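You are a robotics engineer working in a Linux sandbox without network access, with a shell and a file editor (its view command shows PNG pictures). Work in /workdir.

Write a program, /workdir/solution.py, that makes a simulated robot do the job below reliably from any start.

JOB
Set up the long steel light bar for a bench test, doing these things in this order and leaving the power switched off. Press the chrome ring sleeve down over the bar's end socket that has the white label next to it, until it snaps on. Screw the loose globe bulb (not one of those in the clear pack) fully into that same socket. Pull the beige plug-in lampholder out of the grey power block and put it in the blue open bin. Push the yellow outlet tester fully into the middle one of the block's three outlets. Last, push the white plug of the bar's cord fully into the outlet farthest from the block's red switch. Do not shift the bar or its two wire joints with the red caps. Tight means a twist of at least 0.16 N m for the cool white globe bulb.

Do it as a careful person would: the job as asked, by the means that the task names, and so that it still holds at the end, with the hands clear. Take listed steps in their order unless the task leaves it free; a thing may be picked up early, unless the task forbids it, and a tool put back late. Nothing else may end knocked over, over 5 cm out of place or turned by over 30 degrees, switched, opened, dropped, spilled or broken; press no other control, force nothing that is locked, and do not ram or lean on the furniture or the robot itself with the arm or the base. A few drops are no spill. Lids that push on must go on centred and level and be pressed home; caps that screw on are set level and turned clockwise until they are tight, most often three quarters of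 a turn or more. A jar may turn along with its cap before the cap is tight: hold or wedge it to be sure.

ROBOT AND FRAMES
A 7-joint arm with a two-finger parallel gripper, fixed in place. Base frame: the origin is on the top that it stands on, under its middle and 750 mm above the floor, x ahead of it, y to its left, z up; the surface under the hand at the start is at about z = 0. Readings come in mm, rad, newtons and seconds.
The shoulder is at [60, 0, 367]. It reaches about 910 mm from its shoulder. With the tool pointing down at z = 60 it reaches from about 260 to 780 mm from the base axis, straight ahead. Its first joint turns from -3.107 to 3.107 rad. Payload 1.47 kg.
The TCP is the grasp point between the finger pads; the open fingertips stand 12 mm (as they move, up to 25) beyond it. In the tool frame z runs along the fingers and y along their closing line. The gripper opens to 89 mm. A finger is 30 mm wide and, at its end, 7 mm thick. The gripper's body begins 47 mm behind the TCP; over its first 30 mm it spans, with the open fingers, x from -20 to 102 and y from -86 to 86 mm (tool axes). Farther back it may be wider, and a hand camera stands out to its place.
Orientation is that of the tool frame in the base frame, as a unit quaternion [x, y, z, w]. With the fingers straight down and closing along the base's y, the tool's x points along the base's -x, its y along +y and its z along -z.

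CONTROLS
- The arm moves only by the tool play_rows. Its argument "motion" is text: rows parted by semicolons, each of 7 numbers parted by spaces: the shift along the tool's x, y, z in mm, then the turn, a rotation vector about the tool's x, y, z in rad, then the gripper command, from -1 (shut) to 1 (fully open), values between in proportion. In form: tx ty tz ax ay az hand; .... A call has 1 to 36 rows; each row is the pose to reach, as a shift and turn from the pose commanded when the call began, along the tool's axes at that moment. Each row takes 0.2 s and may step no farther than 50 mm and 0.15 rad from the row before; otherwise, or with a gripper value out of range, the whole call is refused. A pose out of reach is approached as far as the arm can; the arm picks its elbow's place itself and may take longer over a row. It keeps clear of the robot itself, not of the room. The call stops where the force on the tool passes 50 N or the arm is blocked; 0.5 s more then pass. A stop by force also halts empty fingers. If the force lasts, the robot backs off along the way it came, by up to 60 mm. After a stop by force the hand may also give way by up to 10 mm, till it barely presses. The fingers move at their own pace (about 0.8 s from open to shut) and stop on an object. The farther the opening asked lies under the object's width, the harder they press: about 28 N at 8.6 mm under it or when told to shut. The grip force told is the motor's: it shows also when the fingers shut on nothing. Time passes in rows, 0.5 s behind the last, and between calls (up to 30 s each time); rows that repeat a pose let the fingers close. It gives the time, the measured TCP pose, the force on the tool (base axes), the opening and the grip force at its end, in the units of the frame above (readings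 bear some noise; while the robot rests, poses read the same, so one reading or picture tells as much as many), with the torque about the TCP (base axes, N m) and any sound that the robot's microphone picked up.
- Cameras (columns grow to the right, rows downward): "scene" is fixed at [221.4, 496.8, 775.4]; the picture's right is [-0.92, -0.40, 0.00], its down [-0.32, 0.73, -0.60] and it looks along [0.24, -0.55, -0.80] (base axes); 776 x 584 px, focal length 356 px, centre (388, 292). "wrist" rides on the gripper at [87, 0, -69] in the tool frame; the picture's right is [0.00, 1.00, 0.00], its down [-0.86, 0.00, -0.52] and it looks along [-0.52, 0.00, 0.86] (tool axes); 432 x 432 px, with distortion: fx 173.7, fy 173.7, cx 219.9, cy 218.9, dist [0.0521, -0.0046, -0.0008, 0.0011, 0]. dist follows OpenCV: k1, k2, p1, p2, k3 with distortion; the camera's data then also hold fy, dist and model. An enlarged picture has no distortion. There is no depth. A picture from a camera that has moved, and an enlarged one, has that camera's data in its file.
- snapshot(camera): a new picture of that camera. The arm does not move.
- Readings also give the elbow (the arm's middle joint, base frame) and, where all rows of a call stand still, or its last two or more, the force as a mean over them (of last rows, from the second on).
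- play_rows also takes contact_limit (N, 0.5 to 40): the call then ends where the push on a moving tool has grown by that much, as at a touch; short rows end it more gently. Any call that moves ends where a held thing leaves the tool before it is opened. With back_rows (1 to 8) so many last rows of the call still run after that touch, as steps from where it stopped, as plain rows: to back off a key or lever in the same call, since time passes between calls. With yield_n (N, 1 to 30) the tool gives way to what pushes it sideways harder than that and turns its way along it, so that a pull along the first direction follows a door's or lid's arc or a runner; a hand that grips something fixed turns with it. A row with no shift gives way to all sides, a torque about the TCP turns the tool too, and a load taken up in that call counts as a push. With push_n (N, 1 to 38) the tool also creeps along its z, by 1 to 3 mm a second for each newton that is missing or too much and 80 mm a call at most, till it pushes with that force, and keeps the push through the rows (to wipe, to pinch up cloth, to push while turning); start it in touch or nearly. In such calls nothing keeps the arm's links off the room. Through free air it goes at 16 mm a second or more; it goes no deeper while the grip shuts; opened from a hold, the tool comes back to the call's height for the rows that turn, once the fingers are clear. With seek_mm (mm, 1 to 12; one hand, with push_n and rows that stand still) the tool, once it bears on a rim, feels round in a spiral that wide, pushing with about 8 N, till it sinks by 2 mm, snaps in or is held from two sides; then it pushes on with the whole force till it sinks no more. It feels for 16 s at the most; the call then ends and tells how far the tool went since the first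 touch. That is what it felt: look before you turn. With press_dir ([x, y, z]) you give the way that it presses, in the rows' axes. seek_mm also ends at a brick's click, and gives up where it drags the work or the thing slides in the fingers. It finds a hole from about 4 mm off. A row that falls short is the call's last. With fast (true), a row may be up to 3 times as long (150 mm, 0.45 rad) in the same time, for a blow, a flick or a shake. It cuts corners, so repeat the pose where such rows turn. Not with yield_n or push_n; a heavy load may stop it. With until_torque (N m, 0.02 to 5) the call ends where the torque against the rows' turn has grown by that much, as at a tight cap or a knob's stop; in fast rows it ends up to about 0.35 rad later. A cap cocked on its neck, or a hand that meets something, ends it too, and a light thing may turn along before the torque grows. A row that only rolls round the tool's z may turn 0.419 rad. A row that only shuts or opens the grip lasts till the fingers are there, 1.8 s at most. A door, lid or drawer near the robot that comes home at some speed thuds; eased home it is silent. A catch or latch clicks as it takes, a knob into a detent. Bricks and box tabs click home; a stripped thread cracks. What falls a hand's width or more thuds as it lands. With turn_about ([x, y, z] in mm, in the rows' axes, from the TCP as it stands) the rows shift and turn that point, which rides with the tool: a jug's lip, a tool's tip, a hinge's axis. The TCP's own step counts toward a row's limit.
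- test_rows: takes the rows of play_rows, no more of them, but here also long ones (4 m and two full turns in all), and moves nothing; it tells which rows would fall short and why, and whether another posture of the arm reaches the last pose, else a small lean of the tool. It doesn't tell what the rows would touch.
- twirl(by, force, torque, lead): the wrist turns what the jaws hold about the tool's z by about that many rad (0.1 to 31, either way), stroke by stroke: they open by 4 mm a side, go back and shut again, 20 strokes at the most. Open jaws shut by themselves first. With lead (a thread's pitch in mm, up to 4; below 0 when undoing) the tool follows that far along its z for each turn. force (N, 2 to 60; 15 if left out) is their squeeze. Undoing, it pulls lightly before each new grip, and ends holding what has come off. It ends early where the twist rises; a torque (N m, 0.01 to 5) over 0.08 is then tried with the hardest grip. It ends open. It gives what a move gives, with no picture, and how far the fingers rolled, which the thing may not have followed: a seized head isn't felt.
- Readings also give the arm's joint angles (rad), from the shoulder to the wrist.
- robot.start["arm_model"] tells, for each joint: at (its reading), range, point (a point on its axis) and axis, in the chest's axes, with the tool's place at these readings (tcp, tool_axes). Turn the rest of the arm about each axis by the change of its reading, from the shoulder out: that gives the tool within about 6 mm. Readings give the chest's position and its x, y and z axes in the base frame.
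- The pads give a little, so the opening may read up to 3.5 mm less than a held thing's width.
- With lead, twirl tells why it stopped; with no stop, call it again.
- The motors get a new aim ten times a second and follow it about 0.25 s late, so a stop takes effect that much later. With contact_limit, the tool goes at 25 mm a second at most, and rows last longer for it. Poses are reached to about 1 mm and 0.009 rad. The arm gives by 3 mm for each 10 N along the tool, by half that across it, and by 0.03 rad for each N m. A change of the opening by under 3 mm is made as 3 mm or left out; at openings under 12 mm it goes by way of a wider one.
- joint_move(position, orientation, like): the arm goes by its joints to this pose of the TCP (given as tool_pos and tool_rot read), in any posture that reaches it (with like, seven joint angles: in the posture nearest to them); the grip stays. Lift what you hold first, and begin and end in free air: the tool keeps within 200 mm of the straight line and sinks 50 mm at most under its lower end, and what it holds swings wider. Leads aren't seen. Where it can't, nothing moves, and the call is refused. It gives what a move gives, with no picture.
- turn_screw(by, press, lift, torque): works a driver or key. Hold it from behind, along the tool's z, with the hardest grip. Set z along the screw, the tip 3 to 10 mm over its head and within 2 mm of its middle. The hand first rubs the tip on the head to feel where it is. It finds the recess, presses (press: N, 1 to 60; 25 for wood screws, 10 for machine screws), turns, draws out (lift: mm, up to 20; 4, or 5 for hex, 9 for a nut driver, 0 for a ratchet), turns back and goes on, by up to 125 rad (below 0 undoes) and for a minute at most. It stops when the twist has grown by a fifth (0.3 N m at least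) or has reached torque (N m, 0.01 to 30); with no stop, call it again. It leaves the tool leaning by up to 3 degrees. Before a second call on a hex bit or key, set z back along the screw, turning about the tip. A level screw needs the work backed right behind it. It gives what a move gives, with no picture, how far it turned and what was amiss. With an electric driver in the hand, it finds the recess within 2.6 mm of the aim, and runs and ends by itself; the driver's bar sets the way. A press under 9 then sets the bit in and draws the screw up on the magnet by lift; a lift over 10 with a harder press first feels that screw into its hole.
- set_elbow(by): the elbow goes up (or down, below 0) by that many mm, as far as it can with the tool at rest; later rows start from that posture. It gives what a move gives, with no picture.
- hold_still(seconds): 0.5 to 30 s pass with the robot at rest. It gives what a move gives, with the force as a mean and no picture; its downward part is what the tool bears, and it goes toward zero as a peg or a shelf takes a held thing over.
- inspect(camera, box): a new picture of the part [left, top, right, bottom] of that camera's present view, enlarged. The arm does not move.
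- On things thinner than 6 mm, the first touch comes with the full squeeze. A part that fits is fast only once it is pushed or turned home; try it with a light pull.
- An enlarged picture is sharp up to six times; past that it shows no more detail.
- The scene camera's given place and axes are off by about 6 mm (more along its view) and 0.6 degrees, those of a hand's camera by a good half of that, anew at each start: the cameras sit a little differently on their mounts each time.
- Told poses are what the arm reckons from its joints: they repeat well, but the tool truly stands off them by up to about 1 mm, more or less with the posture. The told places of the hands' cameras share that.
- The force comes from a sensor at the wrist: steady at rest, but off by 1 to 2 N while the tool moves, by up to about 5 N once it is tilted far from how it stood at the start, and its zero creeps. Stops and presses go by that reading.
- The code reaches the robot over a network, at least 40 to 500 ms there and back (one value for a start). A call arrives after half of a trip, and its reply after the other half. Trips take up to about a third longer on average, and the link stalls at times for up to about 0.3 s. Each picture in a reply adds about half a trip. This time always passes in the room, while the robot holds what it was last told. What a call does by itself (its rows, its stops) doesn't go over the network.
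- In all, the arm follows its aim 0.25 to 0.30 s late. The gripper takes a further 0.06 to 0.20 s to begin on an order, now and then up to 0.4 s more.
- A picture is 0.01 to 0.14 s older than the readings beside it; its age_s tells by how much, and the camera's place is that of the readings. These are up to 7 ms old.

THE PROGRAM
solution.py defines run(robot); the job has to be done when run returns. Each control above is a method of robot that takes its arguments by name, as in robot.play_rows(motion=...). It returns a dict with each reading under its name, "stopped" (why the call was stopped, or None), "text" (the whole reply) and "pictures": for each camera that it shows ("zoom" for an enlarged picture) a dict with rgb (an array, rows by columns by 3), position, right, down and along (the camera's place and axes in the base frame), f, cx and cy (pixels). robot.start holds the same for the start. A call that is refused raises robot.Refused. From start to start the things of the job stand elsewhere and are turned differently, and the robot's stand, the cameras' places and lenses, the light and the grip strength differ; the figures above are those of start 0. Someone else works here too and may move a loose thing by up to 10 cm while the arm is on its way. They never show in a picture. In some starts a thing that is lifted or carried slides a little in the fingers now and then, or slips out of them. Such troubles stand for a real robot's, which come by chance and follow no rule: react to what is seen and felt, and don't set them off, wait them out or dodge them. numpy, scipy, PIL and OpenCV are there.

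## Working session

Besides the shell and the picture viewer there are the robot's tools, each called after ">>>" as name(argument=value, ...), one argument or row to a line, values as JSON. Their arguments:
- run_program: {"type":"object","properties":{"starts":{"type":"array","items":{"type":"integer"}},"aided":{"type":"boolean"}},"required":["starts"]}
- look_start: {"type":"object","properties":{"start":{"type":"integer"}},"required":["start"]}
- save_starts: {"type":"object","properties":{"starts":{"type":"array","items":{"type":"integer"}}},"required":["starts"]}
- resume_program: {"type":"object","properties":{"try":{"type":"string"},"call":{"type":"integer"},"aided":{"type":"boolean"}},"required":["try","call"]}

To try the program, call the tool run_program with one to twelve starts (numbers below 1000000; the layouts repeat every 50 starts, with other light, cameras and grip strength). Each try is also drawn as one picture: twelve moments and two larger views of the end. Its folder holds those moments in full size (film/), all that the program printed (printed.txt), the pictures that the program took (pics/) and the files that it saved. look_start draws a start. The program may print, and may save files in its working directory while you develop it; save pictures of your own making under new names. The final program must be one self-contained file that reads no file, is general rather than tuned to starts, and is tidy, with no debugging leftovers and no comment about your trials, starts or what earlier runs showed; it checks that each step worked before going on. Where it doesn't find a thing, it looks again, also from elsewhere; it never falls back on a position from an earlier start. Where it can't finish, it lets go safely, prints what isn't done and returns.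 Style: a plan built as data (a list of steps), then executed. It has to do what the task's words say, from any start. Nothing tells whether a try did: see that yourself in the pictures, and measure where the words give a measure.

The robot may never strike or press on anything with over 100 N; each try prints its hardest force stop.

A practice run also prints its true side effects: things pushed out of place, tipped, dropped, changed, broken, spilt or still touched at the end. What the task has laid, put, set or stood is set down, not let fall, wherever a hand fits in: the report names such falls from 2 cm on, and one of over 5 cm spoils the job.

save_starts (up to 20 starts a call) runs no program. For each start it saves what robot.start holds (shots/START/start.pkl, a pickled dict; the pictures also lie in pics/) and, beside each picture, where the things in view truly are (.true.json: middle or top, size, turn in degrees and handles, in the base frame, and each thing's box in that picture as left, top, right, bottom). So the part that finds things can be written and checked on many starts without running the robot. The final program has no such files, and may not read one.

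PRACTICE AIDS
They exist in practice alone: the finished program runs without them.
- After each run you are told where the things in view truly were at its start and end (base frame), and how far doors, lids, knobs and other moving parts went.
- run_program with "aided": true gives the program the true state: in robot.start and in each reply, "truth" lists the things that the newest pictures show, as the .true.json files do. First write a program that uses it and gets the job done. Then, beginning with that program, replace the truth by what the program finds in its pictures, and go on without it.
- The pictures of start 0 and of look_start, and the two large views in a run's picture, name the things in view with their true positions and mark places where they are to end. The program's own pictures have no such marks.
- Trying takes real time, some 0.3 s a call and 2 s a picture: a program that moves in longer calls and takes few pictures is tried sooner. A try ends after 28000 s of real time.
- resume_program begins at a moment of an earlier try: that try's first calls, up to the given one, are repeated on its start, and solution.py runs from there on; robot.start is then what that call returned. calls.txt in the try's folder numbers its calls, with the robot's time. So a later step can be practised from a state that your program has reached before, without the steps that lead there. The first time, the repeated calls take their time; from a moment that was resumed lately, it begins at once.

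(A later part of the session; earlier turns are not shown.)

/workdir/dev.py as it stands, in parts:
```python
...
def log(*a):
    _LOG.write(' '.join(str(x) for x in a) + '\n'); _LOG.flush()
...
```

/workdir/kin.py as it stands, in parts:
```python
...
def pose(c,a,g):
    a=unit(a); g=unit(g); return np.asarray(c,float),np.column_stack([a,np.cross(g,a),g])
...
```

>>> run_program(
  starts=[0,2,9],
  aided=true,
)

```text
start 0: the program ran to its end; ended at 690 s after 458 calls; force stops 1, the hardest at 50 N; side effects: none; picture: runs/055_start0/film.png
truly, at the start (base frame, mm): fourth lampholder middle [279.0, 203.0, 17.0], turned to 0.0 degrees (shut -2.0, open 2.0); plug-in lampholder middle [240.0, -295.0, 53.0], turned -90.0 degrees; parts bin top [442.0, -271.0, 4.0], turned -6.0 degrees; outlet tester middle [328.0, -91.0, 14.0], turned -107.0 degrees; middle bench outlet middle [240.0, -245.0, 31.0], turned -90.0 degrees; extension cord plug middle [71.0, 320.0, 8.0], turned -91.0 degrees; left bench outlet middle [240.0, -195.0, 31.0], turned -90.0 degrees; test button middle [250.0, -334.0, 42.0], slid to -0.0 (shut 0.0, open 3.0); battery cap middle [325.0, -177.0, 10.0], turned 99.0 degrees; voltage pen middle [335.0, -250.0, 9.0], turned 99.0 degrees; reset button middle [230.0, -334.0, 42.0], slid to -0.0 (shut 0.0, open 3.0); parts bin middle [442.0, -271.0, 38.0], turned -6.0 degrees; power block switch middle [240.0, -392.0, 44.0], turned to -12.0 degrees (shut -12.0, open 12.0); dimmer knob middle [240.0, -463.0, 47.0], turned to 135.0 degrees (shut -135.0, open 135.0); cool white globe bulb middle [440.0, 50.0, 50.0], turned -90.0 degrees; cross screwdriver middle [345.0, -475.0, 15.0], turned -84.0 degrees
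truly, at the end (base frame, mm): plug-in lampholder middle [443.0, -269.0, 33.0], turned -36.0 degrees; parts bin top [442.0, -271.0, 4.0], turned -6.0 degrees; outlet tester middle [236.0, -245.0, 59.0], turned -90.0 degrees; middle bench outlet middle [240.0, -245.0, 31.0], turned -90.0 degrees; extension cord plug middle [240.0, -195.0, 53.0], turned -91.0 degrees; left bench outlet middle [240.0, -195.0, 31.0], turned -90.0 degrees; cool white globe bulb middle [278.0, 205.0, 66.0], turned -84.0 degrees; battery cap middle [325.0, -177.0, 10.0], turned 99.0 degrees; chrome socket sleeve middle [278.0, 205.0, 33.0], turned -84.0 degrees; mounting crossbar middle [375.0, 209.0, 1.0], turned -111.0 degrees; voltage pen middle [335.0, -250.0, 9.0], turned 99.0 degrees; parts bin middle [442.0, -271.0, 38.0], turned -6.0 degrees; insulation offcut middle [580.0, -190.0, 16.0], turned 108.0 degrees; extension cord middle [174.0, 175.0, 22.0]; insulation offcut middle [572.0, -220.0, 16.0], turned 108.0 degrees; insulation offcut middle [606.0, -188.0, 16.0], turned 108.0 degrees
truly, parts that move: fourth lampholder turns from -2 (shut) to 2 (open) degrees: 0 at the start, -0.2 to 0 on the way, -0.2 at the end; test button slides from 0 (shut) to 3 (open) mm: -0 at the start, -0 to -0 on the way, -0 at the end; reset button slides from 0 (shut) to 3 (open) mm: -0 at the start, -0 to -0 on the way, -0 at the end; power block switch turns from -12 (shut) to 12 (open) degrees: -12 at the start, -12 to -12 on the way, -12 at the end; dimmer knob turns from -135 (shut) to 135 (open) degrees: 135 at the start, 135 to 135 on the way, 135 at the end; third lampholder turns from -2 (shut) to 2 (open) degrees: 0 at the start, 0 to 0 on the way, -0 at the end; desk lamp shade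 turns from 0 (shut) to 30 (open) degrees: -0 at the start, -0 to -0 on the way, -0 at the end; voltage pen button slides from 0 (shut) to 2 (open) mm: -0 at the start, -0 to -0 on the way, -0 at the end
Looking again: the fingers met something on the way to the plug.
Looking again: the fingers met something on the way to the plug.
Looking again: the fingers met something on the way to the plug.
Looking again: the fingers met something on the way to the plug.
The job is done.

start 2: the program ran to its end; ended at 656 s after 452 calls; force stops 8, the hardest at 70 N; side effects: none; picture: runs/055_start2/film.png
truly, at the start (base frame, mm): fourth lampholder middle [279.0, 603.0, 17.0], turned to 0.0 degrees (shut -2.0, open 2.0); plug-in lampholder middle [240.0, 105.0, 53.0], turned -90.0 degrees; parts bin top [423.0, 158.0, 4.0], turned 178.0 degrees; outlet tester middle [329.0, 309.0, 14.0], turned -107.0 degrees; middle bench outlet middle [240.0, 155.0, 31.0], turned -90.0 degrees; extension cord plug middle [71.0, 720.0, 8.0], turned -91.0 degrees; left bench outlet middle [240.0, 205.0, 31.0], turned -90.0 degrees; battery cap middle [325.0, 223.0, 10.0], turned 99.0 degrees; voltage pen middle [335.0, 150.0, 9.0], turned 99.0 degrees; reset button middle [230.0, 66.0, 42.0], slid to -0.0 (shut 0.0, open 3.0); parts bin middle [423.0, 158.0, 38.0], turned 178.0 degrees; cool white globe bulb middle [440.0, 450.0, 50.0], turned -90.0 degrees; power block switch middle [240.0, 8.0, 44.0], turned to -12.0 degrees (shut -12.0, open 12.0)
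truly, at the end (base frame, mm): plug-in lampholder middle [409.0, 165.0, 22.0], turned -108.0 degrees; parts bin top [423.0, 158.0, 4.0], turned 178.0 degrees; outlet tester middle [238.0, 155.0, 62.0], turned -90.0 degrees; middle bench outlet middle [240.0, 155.0, 31.0], turned -90.0 degrees; extension cord plug middle [71.0, 720.0, 8.0], turned -91.0 degrees; left bench outlet middle [240.0, 205.0, 31.0], turned -90.0 degrees; reset button middle [230.0, 66.0, 42.0], slid to -0.0 (shut 0.0, open 3.0); test button middle [250.0, 66.0, 42.0], slid to -0.0 (shut 0.0, open 3.0); voltage pen button middle [338.0, 136.0, 20.0], slid to -0.0 (shut 0.0, open 2.0); power block switch middle [240.0, 8.0, 44.0], turned to -12.0 degrees (shut -12.0, open 12.0); voltage pen middle [335.0, 150.0, 9.0], turned 99.0 degrees; battery cap middle [325.0, 223.0, 10.0], turned 99.0 degrees; parts bin middle [423.0, 158.0, 38.0], turned 178.0 degrees; dimmer knob middle [240.0, -63.0, 47.0], turned to 135.0 degrees (shut -135.0, open 135.0); cross screwdriver middle [345.0, -75.0, 15.0], turned -84.0 degrees; pliers middle [183.0, -99.0, 8.0], turned 88.0 degrees
truly, parts that move: fourth lampholder turns from -2 (shut) to 2 (open) degrees: 0 at the start, -0.2 to 0 on the way, -0.2 at the end; reset button slides from 0 (shut) to 3 (open) mm: -0 at the start, -0 to -0 on the way, -0 at the end; power block switch turns from -12 (shut) to 12 (open) degrees: -12 at the start, -12 to -12 on the way, -12 at the end; dimmer knob turns from -135 (shut) to 135 (open) degrees: 135 at the start, 135 to 135 on the way, 135 at the end; test button slides from 0 (shut) to 3 (open) mm: -0 at the start, -0 to -0 on the way, -0 at the end; glass cleaner trigger turns from 0 (shut) to 20 (open)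 degrees: -0 at the start, -0 to -0 on the way, -0 at the end; voltage pen button slides from 0 (shut) to 2 (open) mm: -0 at the start, -0 to -0 on the way, -0 at the end; third lampholder turns from -2 (shut) to 2 (open) degrees: 0 at the start, 0 to 0 on the way, 0 at the end
While trying to press the sleeve onto the labelled socket: the sleeve did not snap on.
While trying to push the tester into the middle outlet: the tester did not snap in.
While trying to push the tester into the middle outlet: the tester did not snap in.
While trying to push the tester into the middle outlet: the tester did not snap in.
While trying to push the tester into the middle outlet: the tester did not snap in.
While trying to push the tester into the middle outlet: the tester did not snap in.
While trying to push the tester into the middle outlet: the tester did not snap in.
While trying to push the tester into the middle outlet: the tester did not snap in.
While trying to push the tester into the middle outlet: the tester did not snap in.
Not done: push the tester into the middle outlet; bring the plug across the bar; pay out slack cord; push the plug into the outlet farthest from the switch; take the hand away

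start 9: the program ran to its end; ended at 786 s after 486 calls; force stops 1, the hardest at 50 N; side effects: none; picture: runs/055_start9/film.png
truly, at the start (base frame, mm): fourth lampholder middle [229.0, 253.0, 17.0], turned to 0.0 degrees (shut -2.0, open 2.0); plug-in lampholder middle [190.0, -245.0, 53.0], turned -90.0 degrees; parts bin top [410.0, -342.0, 4.0], turned -166.0 degrees; outlet tester middle [278.0, -41.0, 14.0], turned -107.0 degrees; middle bench outlet middle [190.0, -195.0, 31.0], turned -90.0 degrees; extension cord plug middle [21.0, 370.0, 8.0], turned -91.0 degrees; left bench outlet middle [190.0, -145.0, 31.0], turned -90.0 degrees; cool white globe bulb middle [390.0, 100.0, 50.0], turned -90.0 degrees; packed mirror middle [573.0, 407.0, 280.0], turned -90.0 degrees; mounting crossbar middle [325.0, 259.0, 1.0], turned -111.0 degrees; chrome socket sleeve middle [398.0, 327.0, 11.0], turned -90.0 degrees
truly, at the end (base frame, mm): fourth lampholder middle [230.0, 255.0, 17.0], turned to -0.2 degrees (shut -2.0, open 2.0); plug-in lampholder middle [410.0, -334.0, 33.0], turned -15.0 degrees; parts bin top [410.0, -342.0, 4.0], turned -166.0 degrees; outlet tester middle [186.0, -195.0, 59.0], turned -90.0 degrees; middle bench outlet middle [190.0, -195.0, 31.0], turned -90.0 degrees; extension cord plug middle [184.0, -146.0, 58.0], turned -89.0 degrees; left bench outlet middle [190.0, -145.0, 31.0], turned -90.0 degrees; battery cap middle [275.0, -127.0, 10.0], turned 99.0 degrees; parts dish middle [540.0, -155.0, 21.0], turned -90.0 degrees; voltage pen middle [285.0, -200.0, 9.0], turned 99.0 degrees; cool white globe bulb middle [230.0, 255.0, 66.0], turned -84.0 degrees; mounting crossbar middle [325.0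, 259.0, 1.0], turned -111.0 degrees; chrome socket sleeve middle [230.0, 255.0, 33.0], turned -89.0 degrees; test button middle [200.0, -284.0, 42.0], slid to -0.0 (shut 0.0, open 3.0); reset button middle [180.0, -284.0, 42.0], slid to -0.0 (shut 0.0, open 3.0)
truly, parts that move: fourth lampholder turns from -2 (shut) to 2 (open) degrees: 0 at the start, -0.2 to 0 on the way, -0.2 at the end; desk lamp shade turns from 0 (shut) to 30 (open) degrees: -0 at the start, -0 to -0 on the way, -0 at the end; third lampholder turns from -2 (shut) to 2 (open) degrees: 0 at the start, 0 to 0 on the way, -0 at the end; test button slides from 0 (shut) to 3 (open) mm: -0 at the start, -0 to -0 on the way, -0 at the end; power block switch turns from -12 (shut) to 12 (open) degrees: -12 at the start, -12 to -12 on the way, -12 at the end; dimmer knob turns from -135 (shut) to 135 (open) degrees: 135 at the start, 135 to 135 on the way, 135 at the end; reset button slides from 0 (shut) to 3 (open) mm: -0 at the start, -0 to -0 on the way, -0 at the end; voltage pen button slides from 0 (shut) to 2 (open) mm: -0 at the start, -0 to -0 on the way, -0 at the end
While trying to bring the plug across the bar: there is no way to reach it.
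While trying to bring the plug across the bar: the plug is not to be found.
While trying to bring the plug across the bar: there is no way to reach it.
Looking again: the fingers met something on the way to the plug.
The job is done.
```

```bash
cd /workdir && cat > lg2.sh <<'E'
#!/bin/bash
# lg2.sh RUN FROMSTEP TOSTEP PATTERN
awk "/STEP $2 /,/STEP $3 /" runs/$1*/log.txt | grep -E "${4:-.}" | sed -E "s/ M \[[^]]*\]//; s/ q \[[^]]*\]//; s/play_ //; s/ up \[0.0, 0.0, 1.0\]//; s/: the force on the tool changed by as much.*/ touch/; s/; the commanded pose.*//; s/\.0([],)])/\1/g; s/  +/ /g" | cut -c1-${W:-150}
E
chmod +x lg2.sh; ./lg2.sh 055_start0 7 8 "start_in|press_home|HELD" | tail -32; ./lg2.sh 055_start0 10 11 "start_in|press_home|HELD|CAPS|SEE|PRINT" | tail -52
```

```text
#251 plug_in>start_in_outlet>line_up>line t403 [ 249.5 -244.4 117.4] F [-0.7 -0.5 -0.5] w 32.0 
#252 pic 41 plug_in>start_in_outlet>line_up>follow_slide>zoom
 HELD tester world error of new held [-0.2 -0.6 1.7] tilt 0 
#253 plug_in>start_in_outlet>line_up>line t406 [ 250.2 -244.9 107.8] F [-0.6 -0.7 -0.4] w 32.0 
#254 plug_in>start_in_outlet>slide_over>settle>line t407 [ 250.2 -244.8 107.8] F [-0.8 -0.2 -0.6] w 32.0 
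#255 plug_in>start_in_outlet>touch_down>line t409 [ 250.2 -245. 97.1] F [-0.5 -0.5 0.3] w 32.0 ["stopped in row 8 touch
#256 plug_in>start_in_outlet>press>nudge t410 [ 250.5 -245. 96.5] F [-0.9 0. 4.9] w 32.0 
#257 plug_in>start_in_outlet>press>nudge t410 [ 250.5 -244.7 95.7] F [-1.6 -0.9 8.4] w 32.0 
#258 plug_in>start_in_outlet>press>nudge t411 [ 250.7 -245.2 95.1] F [-0.8 1.5 10.9] w 32.0 
#259 plug_in>start_in_outlet>press>nudge t412 [ 250.4 -245.1 93. ] F [-0.4 0. 6.1] w 32.0 
#260 plug_in>start_in_outlet>press>nudge t413 [ 250.2 -244.7 91.3] F [-0.2 0. 6.3] w 32.0 
#261 plug_in>start_in_outlet>press>nudge t414 [ 250.4 -244.8 90.5] F [-0.3 0.9 11.3] w 32.0 
#262 plug_in>start_in_outlet>press>nudge t415 [ 250.5 -244.8 90.1] F [-1. 0.9 13.4] w 32.0 
#263 plug_in>start_in_outlet>nudge t416 [ 250.3 -244.7 90.2] F [-0.2 -0.2 5.6] w 32.0 
#264 plug_in>start_in_outlet>let_go>grip t418 [ 250.3 -244.7 90.1] F [-0.5 -0.5 0.1] w 52.6 
#265 plug_in>start_in_outlet>let_go>line t419 [ 274.5 -244.6 134.7] F [-0.7 -0.7 -0.2] w 52.6 
#266 plug_in>start_in_outlet>let_go>line t420 [ 274.3 -244.9 194.3] F [-0.6 -1.2 -0.2] w 52.6 
#267 plug_in>press_home>grip t422 [ 274.5 -244.8 194. ] F [-0.5 -0.9 -0.3] w 0.0 
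#268 joint plug_in>press_home>approach>travel t423 [ 236.5 -244.4 187. ] F [-0.5 -0.1 -0.2] w 0.0 
#269 plug_in>press_home>line t426 [ 236.8 -245. 128.7] F [-0.2 -0.1 -0.1] w 0.0 
#270 plug_in>press_home>grip t427 [ 236.8 -244.9 128.8] F [-0.3 0. -0.4] w 0.0 
#271 plug_in>press_home>line t429 [ 237.2 -245.4 125.2] F [-0.3 -0.8 0.5] w 0.0 ["stopped in row 4 touch
#272 plug_in>press_home>press>nudge t430 [ 237.3 -245.2 125. ] F [-0.6 -0.6 4.4] w 0.0 
#273 plug_in>press_home>press>nudge t430 [ 238. -246.6 124.8] F [ 0.2 1. 11.4] w 0.0 
#274 plug_in>press_home>press>nudge t431 [ 239. -246.6 124.5] F [-0.9 0.6 16.3] w 0.0 
#275 plug_in>press_home>press>nudge t432 [ 239.3 -247. 124.3] F [-0.2 0.9 20.5] w 0.0 
#276 plug_in>press_home>press>nudge t433 [ 239.2 -247.9 123.9] F [ 1. 0.3 24.9] w 0.0 
#277 plug_in>press_home>press>nudge t434 [ 238.8 -247.5 123.1] F [ 0.8 -0.2 27.1] w 0.0 
#278 plug_in>press_home>press>nudge t435 [ 237.2 -245.6 119.1] F [-1. -0.2 0.9] w 0.0 ['heard: snap', 'stopped in row 1: the force on the tool passed 
#279 plug_in>press_home>line t436 [ 237.3 -245.4 131.4] F [-0.2 -0.4 -0.5] w 0.0 
#280 plug_in>press_home>grip t437 [ 237.4 -245.4 131.2] F [ 0.2 -0.3 -0.5] w 0.0 
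#281 plug_in>press_home>line t439 [ 236.9 -244.7 188.1] F [-0.3 -0.5 0.3] w 0.0 
 SEE PLUG 0.30 [386.1 300.8 8. ] yaw 86 TRUE [([385, 300, 8], -2, 90)]
 SEE PLUG 0.45 [384.4 300.8 8. ] yaw 87 TRUE [([385, 300, 8], -2, 90)]
 SEE PLUG 0.37 [385.8 301.1 8. ] yaw 90 TRUE [([385, 300, 8], -2, 90)]
 SEE PLUG 0.40 [385.2 299.2 8. ] yaw 89 TRUE [([385, 300, 8], -2, 90)]
PRINT Looking again: the fingers met something on the way to the plug.
 SEE PLUG 0.41 [376.3 308.8 8. ] yaw 97 TRUE [([377, 308, 8], 8, 90)]
 SEE PLUG 0.35 [376.3 308.4 8. ] yaw 96 TRUE [([377, 308, 8], 8, 90)]
 SEE PLUG 0.39 [376.2 309.5 8. ] yaw 97 TRUE [([377, 308, 8], 8, 90)]
PRINT Looking again: the fingers met something on the way to the plug.
 SEE PLUG 0.42 [374.9 306.5 8. ] yaw 94 TRUE [([376, 306, 8], 6, 90)]
 SEE PLUG 0.37 [375.5 306.7 8. ] yaw 95 TRUE [([376, 306, 8], 6, 90)]
 SEE PLUG 0.40 [375.5 306.6 8. ] yaw 95 TRUE [([376, 306, 8], 6, 90)]
PRINT Looking again: the fingers met something on the way to the plug.
 SEE PLUG 0.40 [372.8 306.4 8. ] yaw 96 TRUE [([374, 306, 8], 9, 90)]
 SEE PLUG 0.36 [373.1 306.2 8. ] yaw 97 TRUE [([374, 306, 8], 9, 90)]
 SEE PLUG 0.40 [373.6 307.5 8. ] yaw 98 TRUE [([374, 306, 8], 9, 90)]
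PRINT Looking again: the fingers met something on the way to the plug.
 SEE PLUG 0.37 [371.9 306.3 8. ] yaw 97 TRUE [([373, 306, 8], 10, 90)]
 SEE PLUG 0.33 [372.4 306.3 8. ] yaw 99 TRUE [([373, 306, 8], 10, 90)]
 SEE PLUG 0.39 [372.7 307.3 8. ] yaw 100 TRUE [([373, 306, 8], 10, 90)]
#428 plug_in>start_in_outlet>line_up>line t640 [ 256.9 -194.7 105.2] F [-0.6 0.3 -0.4] w 23.0 
#429 pic 65 plug_in>start_in_outlet>line_up>follow_slide>zoom
 SEE PLUG 0.38 [ 236.3 -194.2 79.9] yaw 59 up [-1, 0, 0] TRUE [([239, -195, 82], -90, 3)]
 SEE PLUG 0.45 [ 231.8 -194.2 78. ] yaw 1 up [-0.98, 0, 0.19] TRUE [([239, -195, 82], -90, 3)]
 HELD plug world error of new held [ 2.7 -0.4 2.1] tilt 3 SLID [-3.2 0. -1. ] deg 0.0
#430 plug_in>start_in_outlet>line_up>line t643 [ 259.9 -194.4 95.5] F [-0.7 -0.4 -0.5] w 23.0 
#431 plug_in>start_in_outlet>slide_over>settle>line t644 [ 260.1 -194.3 96.3] F [-0.1 0.2 -0.5] w 23.0 
#432 plug_in>start_in_outlet>touch_down>line t645 [ 261.1 -195.3 88.2] F [-1. -0.2 0.2] w 22.6 ["stopped in row 6 touch
#433 plug_in>start_in_outlet t658 [ 257.7 -193.9 77.2] F [-0.2 -0.6 0.7] w 22.6 ['the tool went since the first touch: [-3.4, 1.4, -10.9]', 'stopped i
#434 plug_in>start_in_outlet>press>nudge t658 [ 257.9 -194. 77.1] F [-1.3 0.2 6.3] w 22.6 
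#435 plug_in>start_in_outlet>press>nudge t659 [ 258.2 -194.1 77. ] F [-2.2 1.4 12.8] w 22.6 
#436 plug_in>start_in_outlet>press>nudge t660 [ 258.2 -194. 76.7] F [-1.2 0.9 14.1] w 22.6 
#437 plug_in>start_in_outlet>nudge t661 [ 257.9 -193.9 76.8] F [-0.1 -0.1 5.8] w 22.6 
#438 plug_in>start_in_outlet>let_go>grip t663 [ 257.8 -193.9 76.8] F [-0.9 0. -0.4] w 35.9 
#439 plug_in>start_in_outlet>let_go>line t664 [ 282.1 -193.5 121.3] F [-1.4 -0.4 -0.1] w 35.9 
#440 plug_in>start_in_outlet>let_go>line t665 [ 281.9 -193.2 180.7] F [-1.2 -0.2 -0.4] w 35.9 
#441 plug_in>press_home>grip t667 [ 281.9 -193.2 180.7] F [-1.2 -0.1 -0.4] w 30.0 
#442 joint plug_in>press_home>approach>travel t669 [ 239.3 -198.1 168.2] F [-0.4 0.3 -0.2] w 30.0 
#443 plug_in>press_home>line t672 [ 239.3 -197.9 105.7] F [-0.6 -0.1 -0.5] w 30.0 
#444 plug_in>press_home>grip t673 [ 239.4 -197.9 105.5] F [-0.3 -0.1 -0.7] w 4.3 
#445 plug_in>press_home>line t674 [ 239.8 -198.3 105.3] F [ 0.1 -0.2 0.2] w 4.3 ["stopped in row 2 touch
#446 plug_in>press_home>press>nudge t675 [ 240.4 -198.8 104.6] F [-0.8 0. 5.5] w 4.3 
#447 plug_in>press_home>press>nudge t676 [ 240.5 -199.7 104.4] F [-0.3 0.9 9.7] w 4.3 
#448 plug_in>press_home>press>nudge t677 [ 241.4 -200.1 104. ] F [ 0. -0.1 15. ] w 4.3 
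#449 plug_in>press_home>press>nudge t678 [ 241.4 -201.2 103.1] F [-1.1 -0.6 21.2] w 3.9 
#450 plug_in>press_home>press>nudge t679 [ 240.7 -199.3 100.2] F [-0.5 -1.8 16.4] w 4.3 ['heard: snap']
#451 plug_in>press_home>line t680 [ 239.7 -197.4 106.1] F [ 0.1 -0.7 -14.9] w 4.3 
#452 plug_in>press_home>grip t683 [ 240.9 -198.5 105.1] F [-0.6 0.2 -0.5] w 30.4 
#453 plug_in>press_home>line t684 [ 239.5 -197.5 167.5] F [-0.5 0.6 0.1] w 30.4 
```

View /workdir/runs/055_start9/film.png

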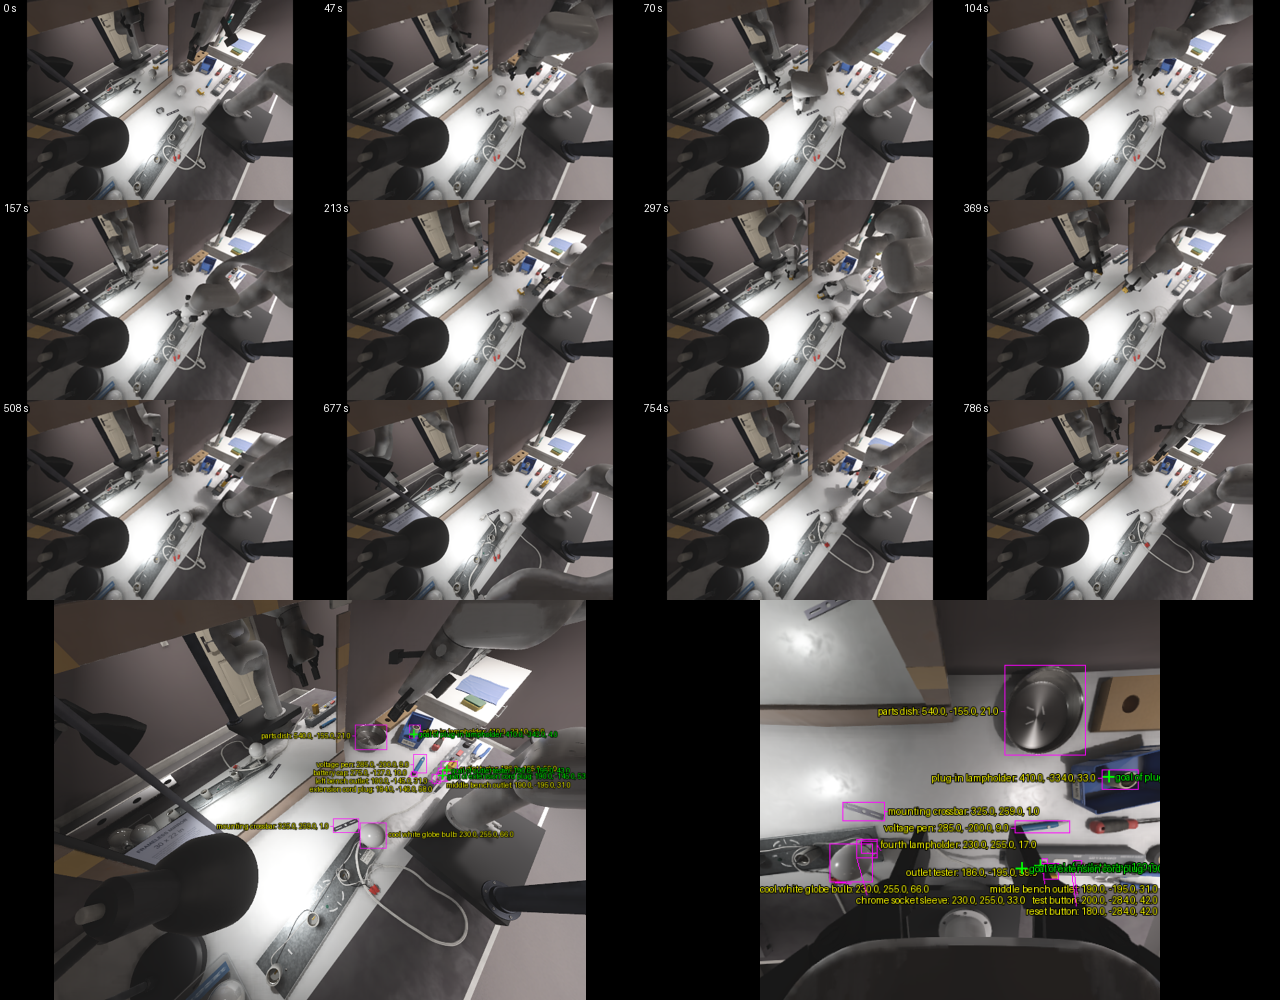

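```bash
cd /workdir && W=130 ./lg2.sh 055_start2 7 8 "start_in|press_home|HELD|SEE.*\[2[23]" | head -62; python sp.py 055_start2 'stands_in' 4 400 raw
```

```text
#275 plug_in>start_in_outlet>line_up>line t418 [251.3 154.5 116.3] F [1.1 0.1 0.2] w 32.0 
#276 pic 43 plug_in>start_in_outlet>line_up>follow_slide>zoom
 SEE TESTER 0.54 [239.4 154.2 92.5] yaw -75 up [-1, 0, -0] TRUE [([239, 155, 94], -90, 0)]
 SEE TESTER 0.60 [239.5 154.2 92.5] yaw -3 up [-1, 0, -0.04] TRUE [([239, 155, 94], -90, 0)]
 HELD tester world error of new held [0.8 0.5 4.4] tilt 0 
#277 plug_in>start_in_outlet>line_up>line t421 [251.5 154.6 107.3] F [ 1. 0.1 -0.1] w 32.0 
#278 plug_in>start_in_outlet>touch_down>line t423 [251.9 154.6 98.7] F [1. 0. 0.8] w 32.0 ["stopped in row 7 touch
#279 plug_in>start_in_outlet t440 [252.8 154.1 98.7] F [0.6 1.4 6.7] w 32.0 ['the tool went since the first touch: [0.8, -0.7, 0]'
#280 plug_in>start_in_outlet>line t441 [251.8 152.6 101.6] F [ 1. 0.2 -0.2] w 32.0 
#281 plug_in>start_in_outlet>slide_over>settle>line t442 [255.2 153.1 99. ] F [ 1. 0.2 -0.3] w 32.0 
#282 plug_in>start_in_outlet>slide_over>settle>line t443 [255.3 154.6 101.6] F [ 1. 0.2 -0.2] w 32.0 
#283 plug_in>start_in_outlet>touch_down>line t444 [255.4 154.3 98.8] F [1.2 0. 0.6] w 32.0 ["stopped in row 3 touch
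#284 plug_in>start_in_outlet t461 [256.6 154. 98.4] F [1. 0.7 6.9] w 32.0 ['the tool went since the first touch: [0.8, -0.5, -0.1]
#285 plug_in>start_in_outlet>line t462 [255. 153.2 102.5] F [ 0.6 0.1 -0.2] w 32.0 
#286 plug_in>start_in_outlet>slide_over>settle>line t463 [246.1 153.8 100.7] F [ 0.8 0.1 -0.3] w 32.0 
#287 plug_in>start_in_outlet>slide_over>settle>line t464 [246.6 154.8 102. ] F [0.4 0. 0.2] w 32.0 
#288 plug_in>start_in_outlet>touch_down>line t465 [247.1 155.2 98.7] F [ 0.9 -0.1 0.6] w 32.0 ["stopped in row 4 touch
#289 plug_in>start_in_outlet t470 [249.4 154. 88.2] F [1. 0.9 0.9] w 32.0 ['the tool went since the first touch: [2.1, -1.1, -10.3
#290 plug_in>start_in_outlet>press>nudge t471 [249.6 154.1 88.1] F [ 0.1 -0.2 7.3] w 32.0 
#291 plug_in>start_in_outlet>press>nudge t472 [250. 154. 87.6] F [-0.8 -0.9 12.1] w 32.0 
#292 plug_in>start_in_outlet>press>nudge t473 [249.9 153.9 87.5] F [-0.3 -0.3 12.9] w 32.0 
#293 plug_in>start_in_outlet>press>nudge t474 [249.9 154. 87. ] F [-0.5 -0.3 15.4] w 32.0 
#294 plug_in>start_in_outlet>nudge t475 [249.7 154. 87. ] F [0.5 0.4 6.8] w 32.0 
#295 plug_in>start_in_outlet>let_go>grip t476 [249.6 154. 87. ] F [0.8 0.2 0.5] w 52.6 
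#296 plug_in>start_in_outlet>let_go>line t478 [275.1 153.4 130.7] F [1. 0. 0.5] w 52.6 
#297 plug_in>start_in_outlet>let_go>line t479 [274.7 153.3 190.8] F [0.7 0.1 0.5] w 52.6 
#298 plug_in>press_home>grip t481 [274.5 153.2 190.3] F [0.8 0.2 0.2] w 0.0 
#299 joint plug_in>press_home>approach>travel t482 [230.3 154.6 190.6] F [ 0.3 -0.1 0.3] w 0.0 
#300 plug_in>press_home>line t485 [230.7 154.2 129.2] F [ 0.4 0.1 -0.1] w 0.0 
#301 plug_in>press_home>grip t486 [230.8 154.2 129.4] F [ 0.7 0.3 -0.1] w 0.0 
#302 plug_in>press_home>line t488 [231.3 154.3 127.6] F [0.4 0.3 0.4] w 0.0 ["stopped in row 3 touch
#303 plug_in>press_home>press>nudge t488 [231.8 154.8 127.2] F [-0.4 -0.6 6.1] w 0.0 
#304 plug_in>press_home>press>nudge t489 [233.1 155.7 126.8] F [ 0.9 -0.2 10.1] w 0.0 
#305 plug_in>press_home>press>nudge t490 [234.2 155.7 126.5] F [ 0.1 0.4 18.3] w 0.0 
#306 plug_in>press_home>press>nudge t491 [234.1 155.8 126.4] F [ 0.5 -1.3 24.2] w 0.0 
#307 plug_in>press_home>press>nudge t492 [234.1 155.8 126.3] F [-2. 0.4 30.1] w 0.0 
#308 plug_in>press_home>press>nudge t493 [234. 155.7 126.2] F [-2.4 0.3 35.9] w 0.0 
#309 plug_in>press_home>press>nudge t494 [233.8 155.7 126.1] F [-1.7 0. 41.1] w 0.0 
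#310 plug_in>press_home>nudge t495 [234. 155.9 126.5] F [-0.3 0.1 3.4] w 0.0 ['stopped in row 1: the force on the tool passed its 
#311 plug_in>press_home>line t496 [233.6 155.6 137.7] F [0.3 0.4 0.2] w 0.0 
#312 plug_in>press_home>grip t497 [233.7 155.6 137.8] F [-0.1 0.3 0.1] w 0.0 
#313 plug_in>press_home>line t498 [230.1 154.1 189.7] F [-0.1 -0.1 0. ] w 0.0 
 SEE TESTER 0.50 [235.4 151.8 57.5] yaw 0 up [-1, 0, 0] TRUE [([238, 155, 64], -90, 3)]
#317 plug_in>press_home>grip t502 [258.9 172.4 146.8] F [ 0. 0.3 -0.1] w 0.0 
#318 joint plug_in>press_home>approach>travel t504 [231. 154.3 191. ] F [0.2 0. 0.1] w 0.0 
#319 plug_in>press_home>line t508 [230.9 154.5 127. ] F [0.5 0.4 0.6] w 0.0 ["stopped in row 7 touch
#320 plug_in>press_home>grip t509 [230.8 154.4 127. ] F [0.4 0.2 0.7] w 0.0 
#321 plug_in>press_home>line t510 [230.8 154.4 126.9] F [0.1 0. 0.6] w 0.0 ["stopped in row 2 touch
#322 plug_in>press_home>press>nudge t511 [231. 154.4 126.6] F [-1.1 -1.1 5.6] w 0.0 
#323 plug_in>press_home>press>nudge t512 [231.1 154.5 126.3] F [-2.9 -1.7 13.2] w 0.0 
#324 plug_in>press_home>press>nudge t512 [231.1 154.8 126.2] F [-5.8 -2.7 23.1] w 0.0 
#325 plug_in>press_home>press>nudge t513 [231.1 155.3 126.1] F [-6.7 -3.3 28.8] w 0.0 
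#326 plug_in>press_home>press>nudge t514 [231. 155.4 125.9] F [-8.3 -1.2 37.4] w 0.0 
#327 plug_in>press_home>press>nudge t515 [230.9 155.3 125.9] F [-6.3 -1. 36.4] w 0.0 
#328 plug_in>press_home>press>nudge t516 [230.9 155.4 125.9] F [-7.3 -1.3 39.9] w 0.0 
#329 plug_in>press_home>press>nudge t517 [230.8 155.2 125.8] F [-6.3 1.8 41.5] w 0.0 
#330 plug_in>press_home>nudge t518 [230.3 154.9 126.4] F [-0.9 -0.3 3.7] w 0.0 ['stopped in row 1: the force on the tool passed it
#331 plug_in>press_home>line t519 [231. 155. 137.4] F [ 0.2 0.2 -0.1] w 0.0 
#332 plug_in>press_home>grip t520 [230.9 155. 137.2] F [0.3 0.2 0. ] w 0.0 
#333 plug_in>press_home>line t521 [231. 155. 190.4] F [-0.2 -0.1 0. ] w 0.0 
 SEE TESTER 0.47 [236.4 152.8 58.9] yaw 0 up [-1, 0, 0] TRUE [([239, 155, 64], -90, 4)]
#337 plug_in>press_home>grip t525 [258.8 171.9 147.1] F [ 0.1 0.1 -0.1] w 0.0 
```

View /workdir/v/s.png

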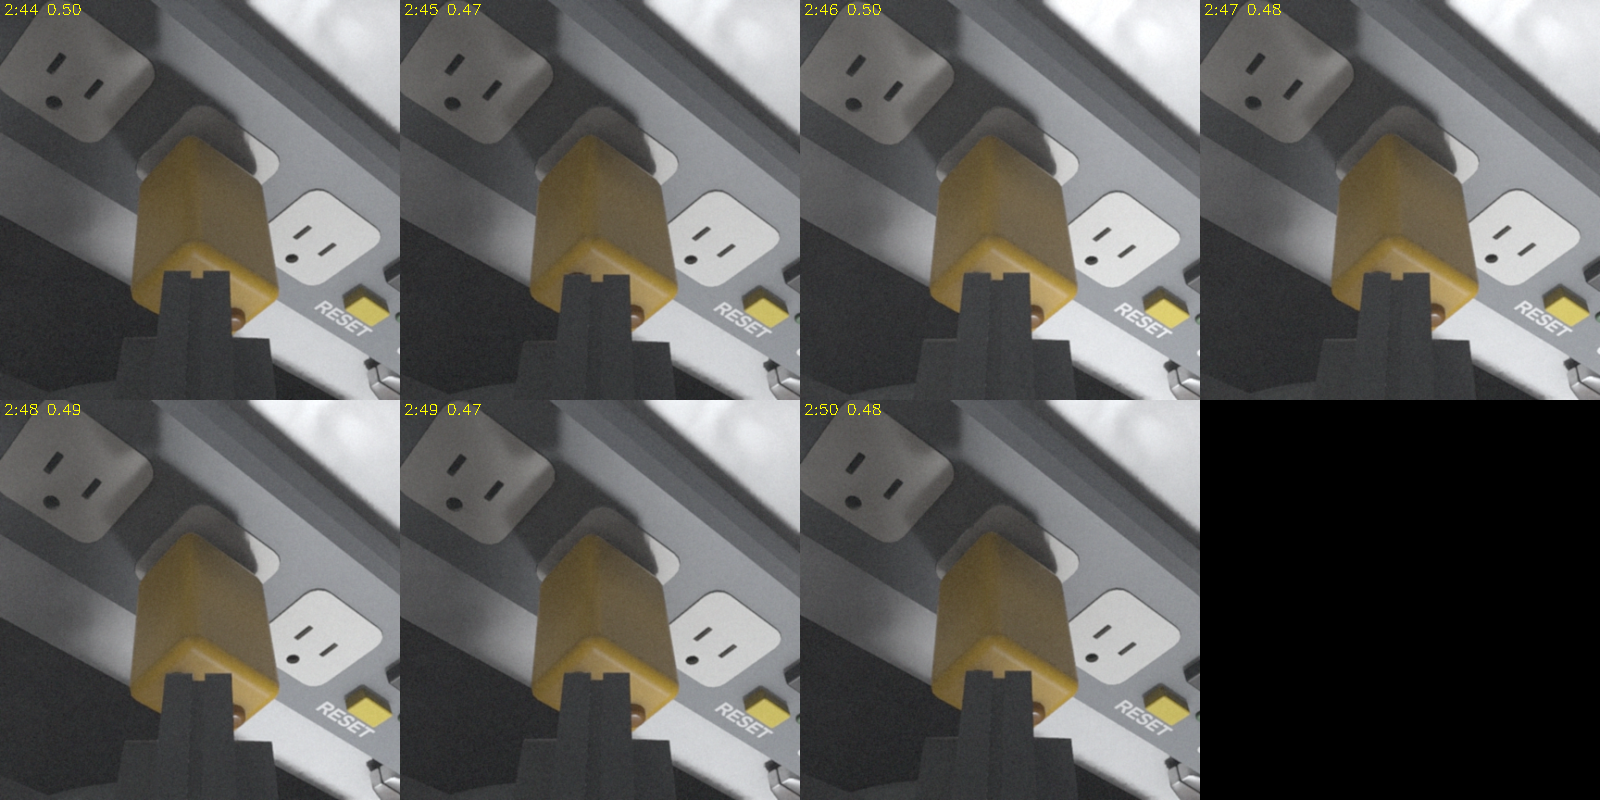

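```bash
cd /workdir && W=135 ./lg2.sh 055_start0 8 10 | cut -c1-135 | grep -v "pic " | tail -48;  W=135 ./lg2.sh 055_start0 10 11 | head -24; python sp.py 055_start0 48:60 4 400 raw
```

```text
 CAPS [('white', [-81, 193]), ('black', [-64, 218])]
 SEE PLUG 0.36 [ 71.2 320.2 8. ] yaw -1 TRUE [([71, 320, 8], -91, 92)]
#299 cross_bar>fetch>pick>line t463 [ 70.7 320.8 78.1] F [ 0.2 -0.3 -0.5] w 30.8 
 CAPS [('white', [-81, 193]), ('black', [-64, 218])]
 SEE PLUG 0.31 [ 70.3 320.4 8. ] yaw -0 TRUE [([71, 320, 8], -91, 92)]
#301 cross_bar>fetch>pick>settle>line t464 [ 70.3 321.2 78.1] F [-0.2 -0.3 -0.1] w 30.8 
#302 cross_bar>fetch>pick>line t467 [ 70.5 321.3 29.8] F [-0.2 -0.7 1.1] w 30.8 ["stopped in row 7 touch
#303 cross_bar>fetch>pick>grip t469 [ 70.2 321.4 30.1] F [0.3 0.9 2.1] w 22.6 
#304 cross_bar>lift>line t470 [ 70.6 320. 54.3] F [ 0.2 -0.6 -0.7] w 22.6 
#305 cross_bar>tow>line t472 [117.2 295.7 57.2] F [-0.3 0.1 -0.3] w 23.0 
#306 cross_bar>tow>line t474 [187.2 283.6 57.2] F [-0.4 -0.2 -0.8] w 23.0 
#307 cross_bar>tow>line t476 [278.4 286.4 57.3] F [-0.3 0. -0.4] w 23.0 
#308 cross_bar>tow>line t478 [358.4 296.7 57.1] F [-0.3 -0.5 -0.4] w 23.0 
#309 cross_bar>tow>line t480 [433.1 298.6 57.4] F [ 0. -0.4 -0.4] w 23.0 
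#310 cross_bar>set_down>line t481 [432.9 299.5 49.1] F [ 0.1 -0.5 -0.7] w 23.0 
#311 cross_bar>set_down>touch_down>line t484 [433. 299.6 30.1] F [-0.1 -0.4 0.4] w 23.0 ["stopped in row 12 touch
#312 cross_bar>set_down>let_go>grip t485 [432.9 299.5 30. ] F [-0.5 -0.2 0.2] w 30.8 
#313 cross_bar>set_down>let_go>line t486 [432.5 298.9 80.1] F [-0.1 0. -0.5] w 30.8 
#314 cross_bar>set_down>let_go>line t487 [432.5 299.4 140.2] F [-0.2 0.1 -0.4] w 30.8 
STEP 9 pay out slack cord after call 315
#316 joint pay_out>look_at>go>approach>travel t490 [275.6 289.1 178.6] F [-0.7 -0.7 0.1] w 30.8 
#317 joint pay_out>look_at>go>approach>travel t492 [132.1 266.4 135.5] F [-0.8 -0.6 -0.2] w 30.8 
 CAPS [('white', [-80, 194])]
 SEE CORD 0.33 [114.7 223. 0. ] yaw 27 
 SEE CORD 0.63 [106.3 247.1 0. ] yaw 33 
 SEE CORD 0.67 [ 90.9 270.3 0. ] yaw 35 
 SEE CORD 0.56 [ 75.6 293.5 0. ] yaw 31 
#319 joint pay_out>approach>travel t495 [121. 262.9 219.6] F [-0.2 -0.8 -0.5] w 30.8 
#320 joint pay_out>approach>travel t496 [109.6 283.9 156.8] F [-0.2 -0.1 -0.1] w 30.8 
#321 joint pay_out>approach>travel t498 [ 75.6 293.4 104.9] F [ 0.1 -0.3 -0.4] w 30.8 
#322 pay_out>grip t499 [ 75.6 293.3 104.9] F [-0.7 0. -0.1] w 35.9 
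#323 pay_out>line t500 [ 75.5 293.4 40. ] F [ 0. -0.1 -0.4] w 35.9 
#324 pay_out>line t503 [ 76. 294.2 24.6] F [-0.1 0. 0.1] w 35.9 ["stopped in row 10 touch
#325 pay_out>nudge t504 [ 75.5 293. 25.1] F [ 0.2 -0.5 -0.4] w 35.9 
#326 pay_out>grip t505 [ 75.7 293.3 25.2] F [-0.7 -0.1 0.3] w 4.7 
#327 pay_out>line t506 [ 75.9 292.5 44.9] F [-0.8 -0.5 -0.4] w 4.7 
#328 pay_out>line t508 [ 81.4 335.9 57.2] F [-0.4 -0.2 -0.5] w 4.7 
#329 pay_out>line t509 [ 87.3 380.7 56.8] F [-0.3 -0.3 -0.1] w 4.7 
#330 pay_out>line t511 [ 92.9 425.7 56.8] F [-0.4 -0.2 -0.6] w 4.7 
#331 pay_out>line t512 [103.8 470.9 56.6] F [-0.5 -0.4 -0.3] w 4.7 
#332 pay_out>line t514 [115.7 515.9 56.2] F [-0.6 0. -0.6] w 4.7 
#333 pay_out>line t515 [119.4 566.9 55.8] F [ 0. -0.5 -0.3] w 4.7 
#334 pay_out>line t517 [116.8 617.5 56.2] F [-0.6 -0.4 -0.7] w 4.7 
#335 pay_out>line t518 [117.4 617.4 32.5] F [-0.7 -0.1 -0.2] w 4.7 
#336 pay_out>grip t519 [117.4 617.1 32.3] F [-0.4 0.1 -0.2] w 35.5 
#337 pay_out>line t521 [117.3 616.3 131.8] F [-0.5 0.1 0.3] w 35.5 
 CAPS [('black', [-65, 218]), ('white', [-80, 194])]
STEP 10 push the plug into the outlet farthest from the switch after call 338
STEP 10 push the plug into the outlet farthest from the switch after call 338
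#339 joint plug_in>make_ready>find>examine>look_at>go>approach>travel t522 [116.6 616.3 241.5] F [ 0.1 0.2 -0.9] w 35.5 
#340 joint plug_in>make_ready>find>examine>look_at>go>approach>travel t524 [102.1 478.1 300. ] F [-0.5 0.1 -0.2] w 35.5 
#341 joint plug_in>make_ready>find>examine>look_at>go>approach>travel t526 [ 87.7 321.7 283.3] F [-0.3 0.3 -0.2] w 35.5 
#342 joint plug_in>make_ready>find>examine>look_at>go>approach>travel t527 [212.9 284.3 283.5] F [ 0. 0.1 -0.8] w 35.5 
#343 joint plug_in>make_ready>find>examine>look_at>go>approach>travel t529 [312.2 201.7 283.7] F [-0.4 -0.1 -0.1] w 35.5 
#344 joint plug_in>make_ready>find>examine>look_at>go>approach>travel t530 [371.8 250.3 228.4] F [ 0. 0. -0.8] w 35.5 
#345 joint plug_in>make_ready>find>examine>look_at>go>approach>travel t532 [402.9 275.4 195.3] F [ 0. 0.4 -0.7] w 35.5 
#346 joint plug_in>make_ready>find>examine>look_at>go>approach>travel t533 [402.8 275.9 85.8] F [ 0.1 0.7 -0.2] w 35.5 
#347 pic 49 plug_in>make_ready>find>examine>zoom
 SEE PLUG 0.30 [386.1 300.8 8. ] yaw 86 TRUE [([385, 300, 8], -2, 90)]
#348 joint plug_in>make_ready>find>examine>look_at>go>approach>travel t536 [357.9 274. 86. ] F [-0.1 0.3 -0.8] w 35.5 
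#349 pic 50 plug_in>make_ready>find>examine>zoom
 SEE PLUG 0.45 [384.4 300.8 8. ] yaw 87 TRUE [([385, 300, 8], -2, 90)]
#350 joint plug_in>make_ready>pick>approach>travel t539 [396.9 297.7 91.8] F [-0.8 0.9 -0.5] w 35.5 
#351 joint plug_in>make_ready>pick>approach>travel t540 [406.8 283. 99.1] F [-0.7 0.6 -0.2] w 35.5 
#352 joint plug_in>make_ready>pick>approach>travel t542 [381. 232.2 108.2] F [-1.4 0.7 -0.6] w 35.5 
#353 plug_in>make_ready>pick>grip t543 [381. 232.4 108.2] F [-1.2 0.6 -0.7] w 35.5 
#354 pic 51 plug_in>make_ready>pick>track>zoom
 SEE PLUG 0.37 [385.8 301.1 8. ] yaw 90 TRUE [([385, 300, 8], -2, 90)]
#355 plug_in>make_ready>pick>line t544 [385.7 232.8 48. ] F [-1.3 0.7 -0.2] w 35.5 
#356 pic 52 plug_in>make_ready>pick>track>zoom
 SEE PLUG 0.40 [385.2 299.2 8. ] yaw 89 TRUE [([385, 300, 8], -2, 90)]
#357 plug_in>make_ready>pick>settle>line t545 [384.2 230.4 47.8] F [-1.5 1.1 -0.4] w 35.5 
```

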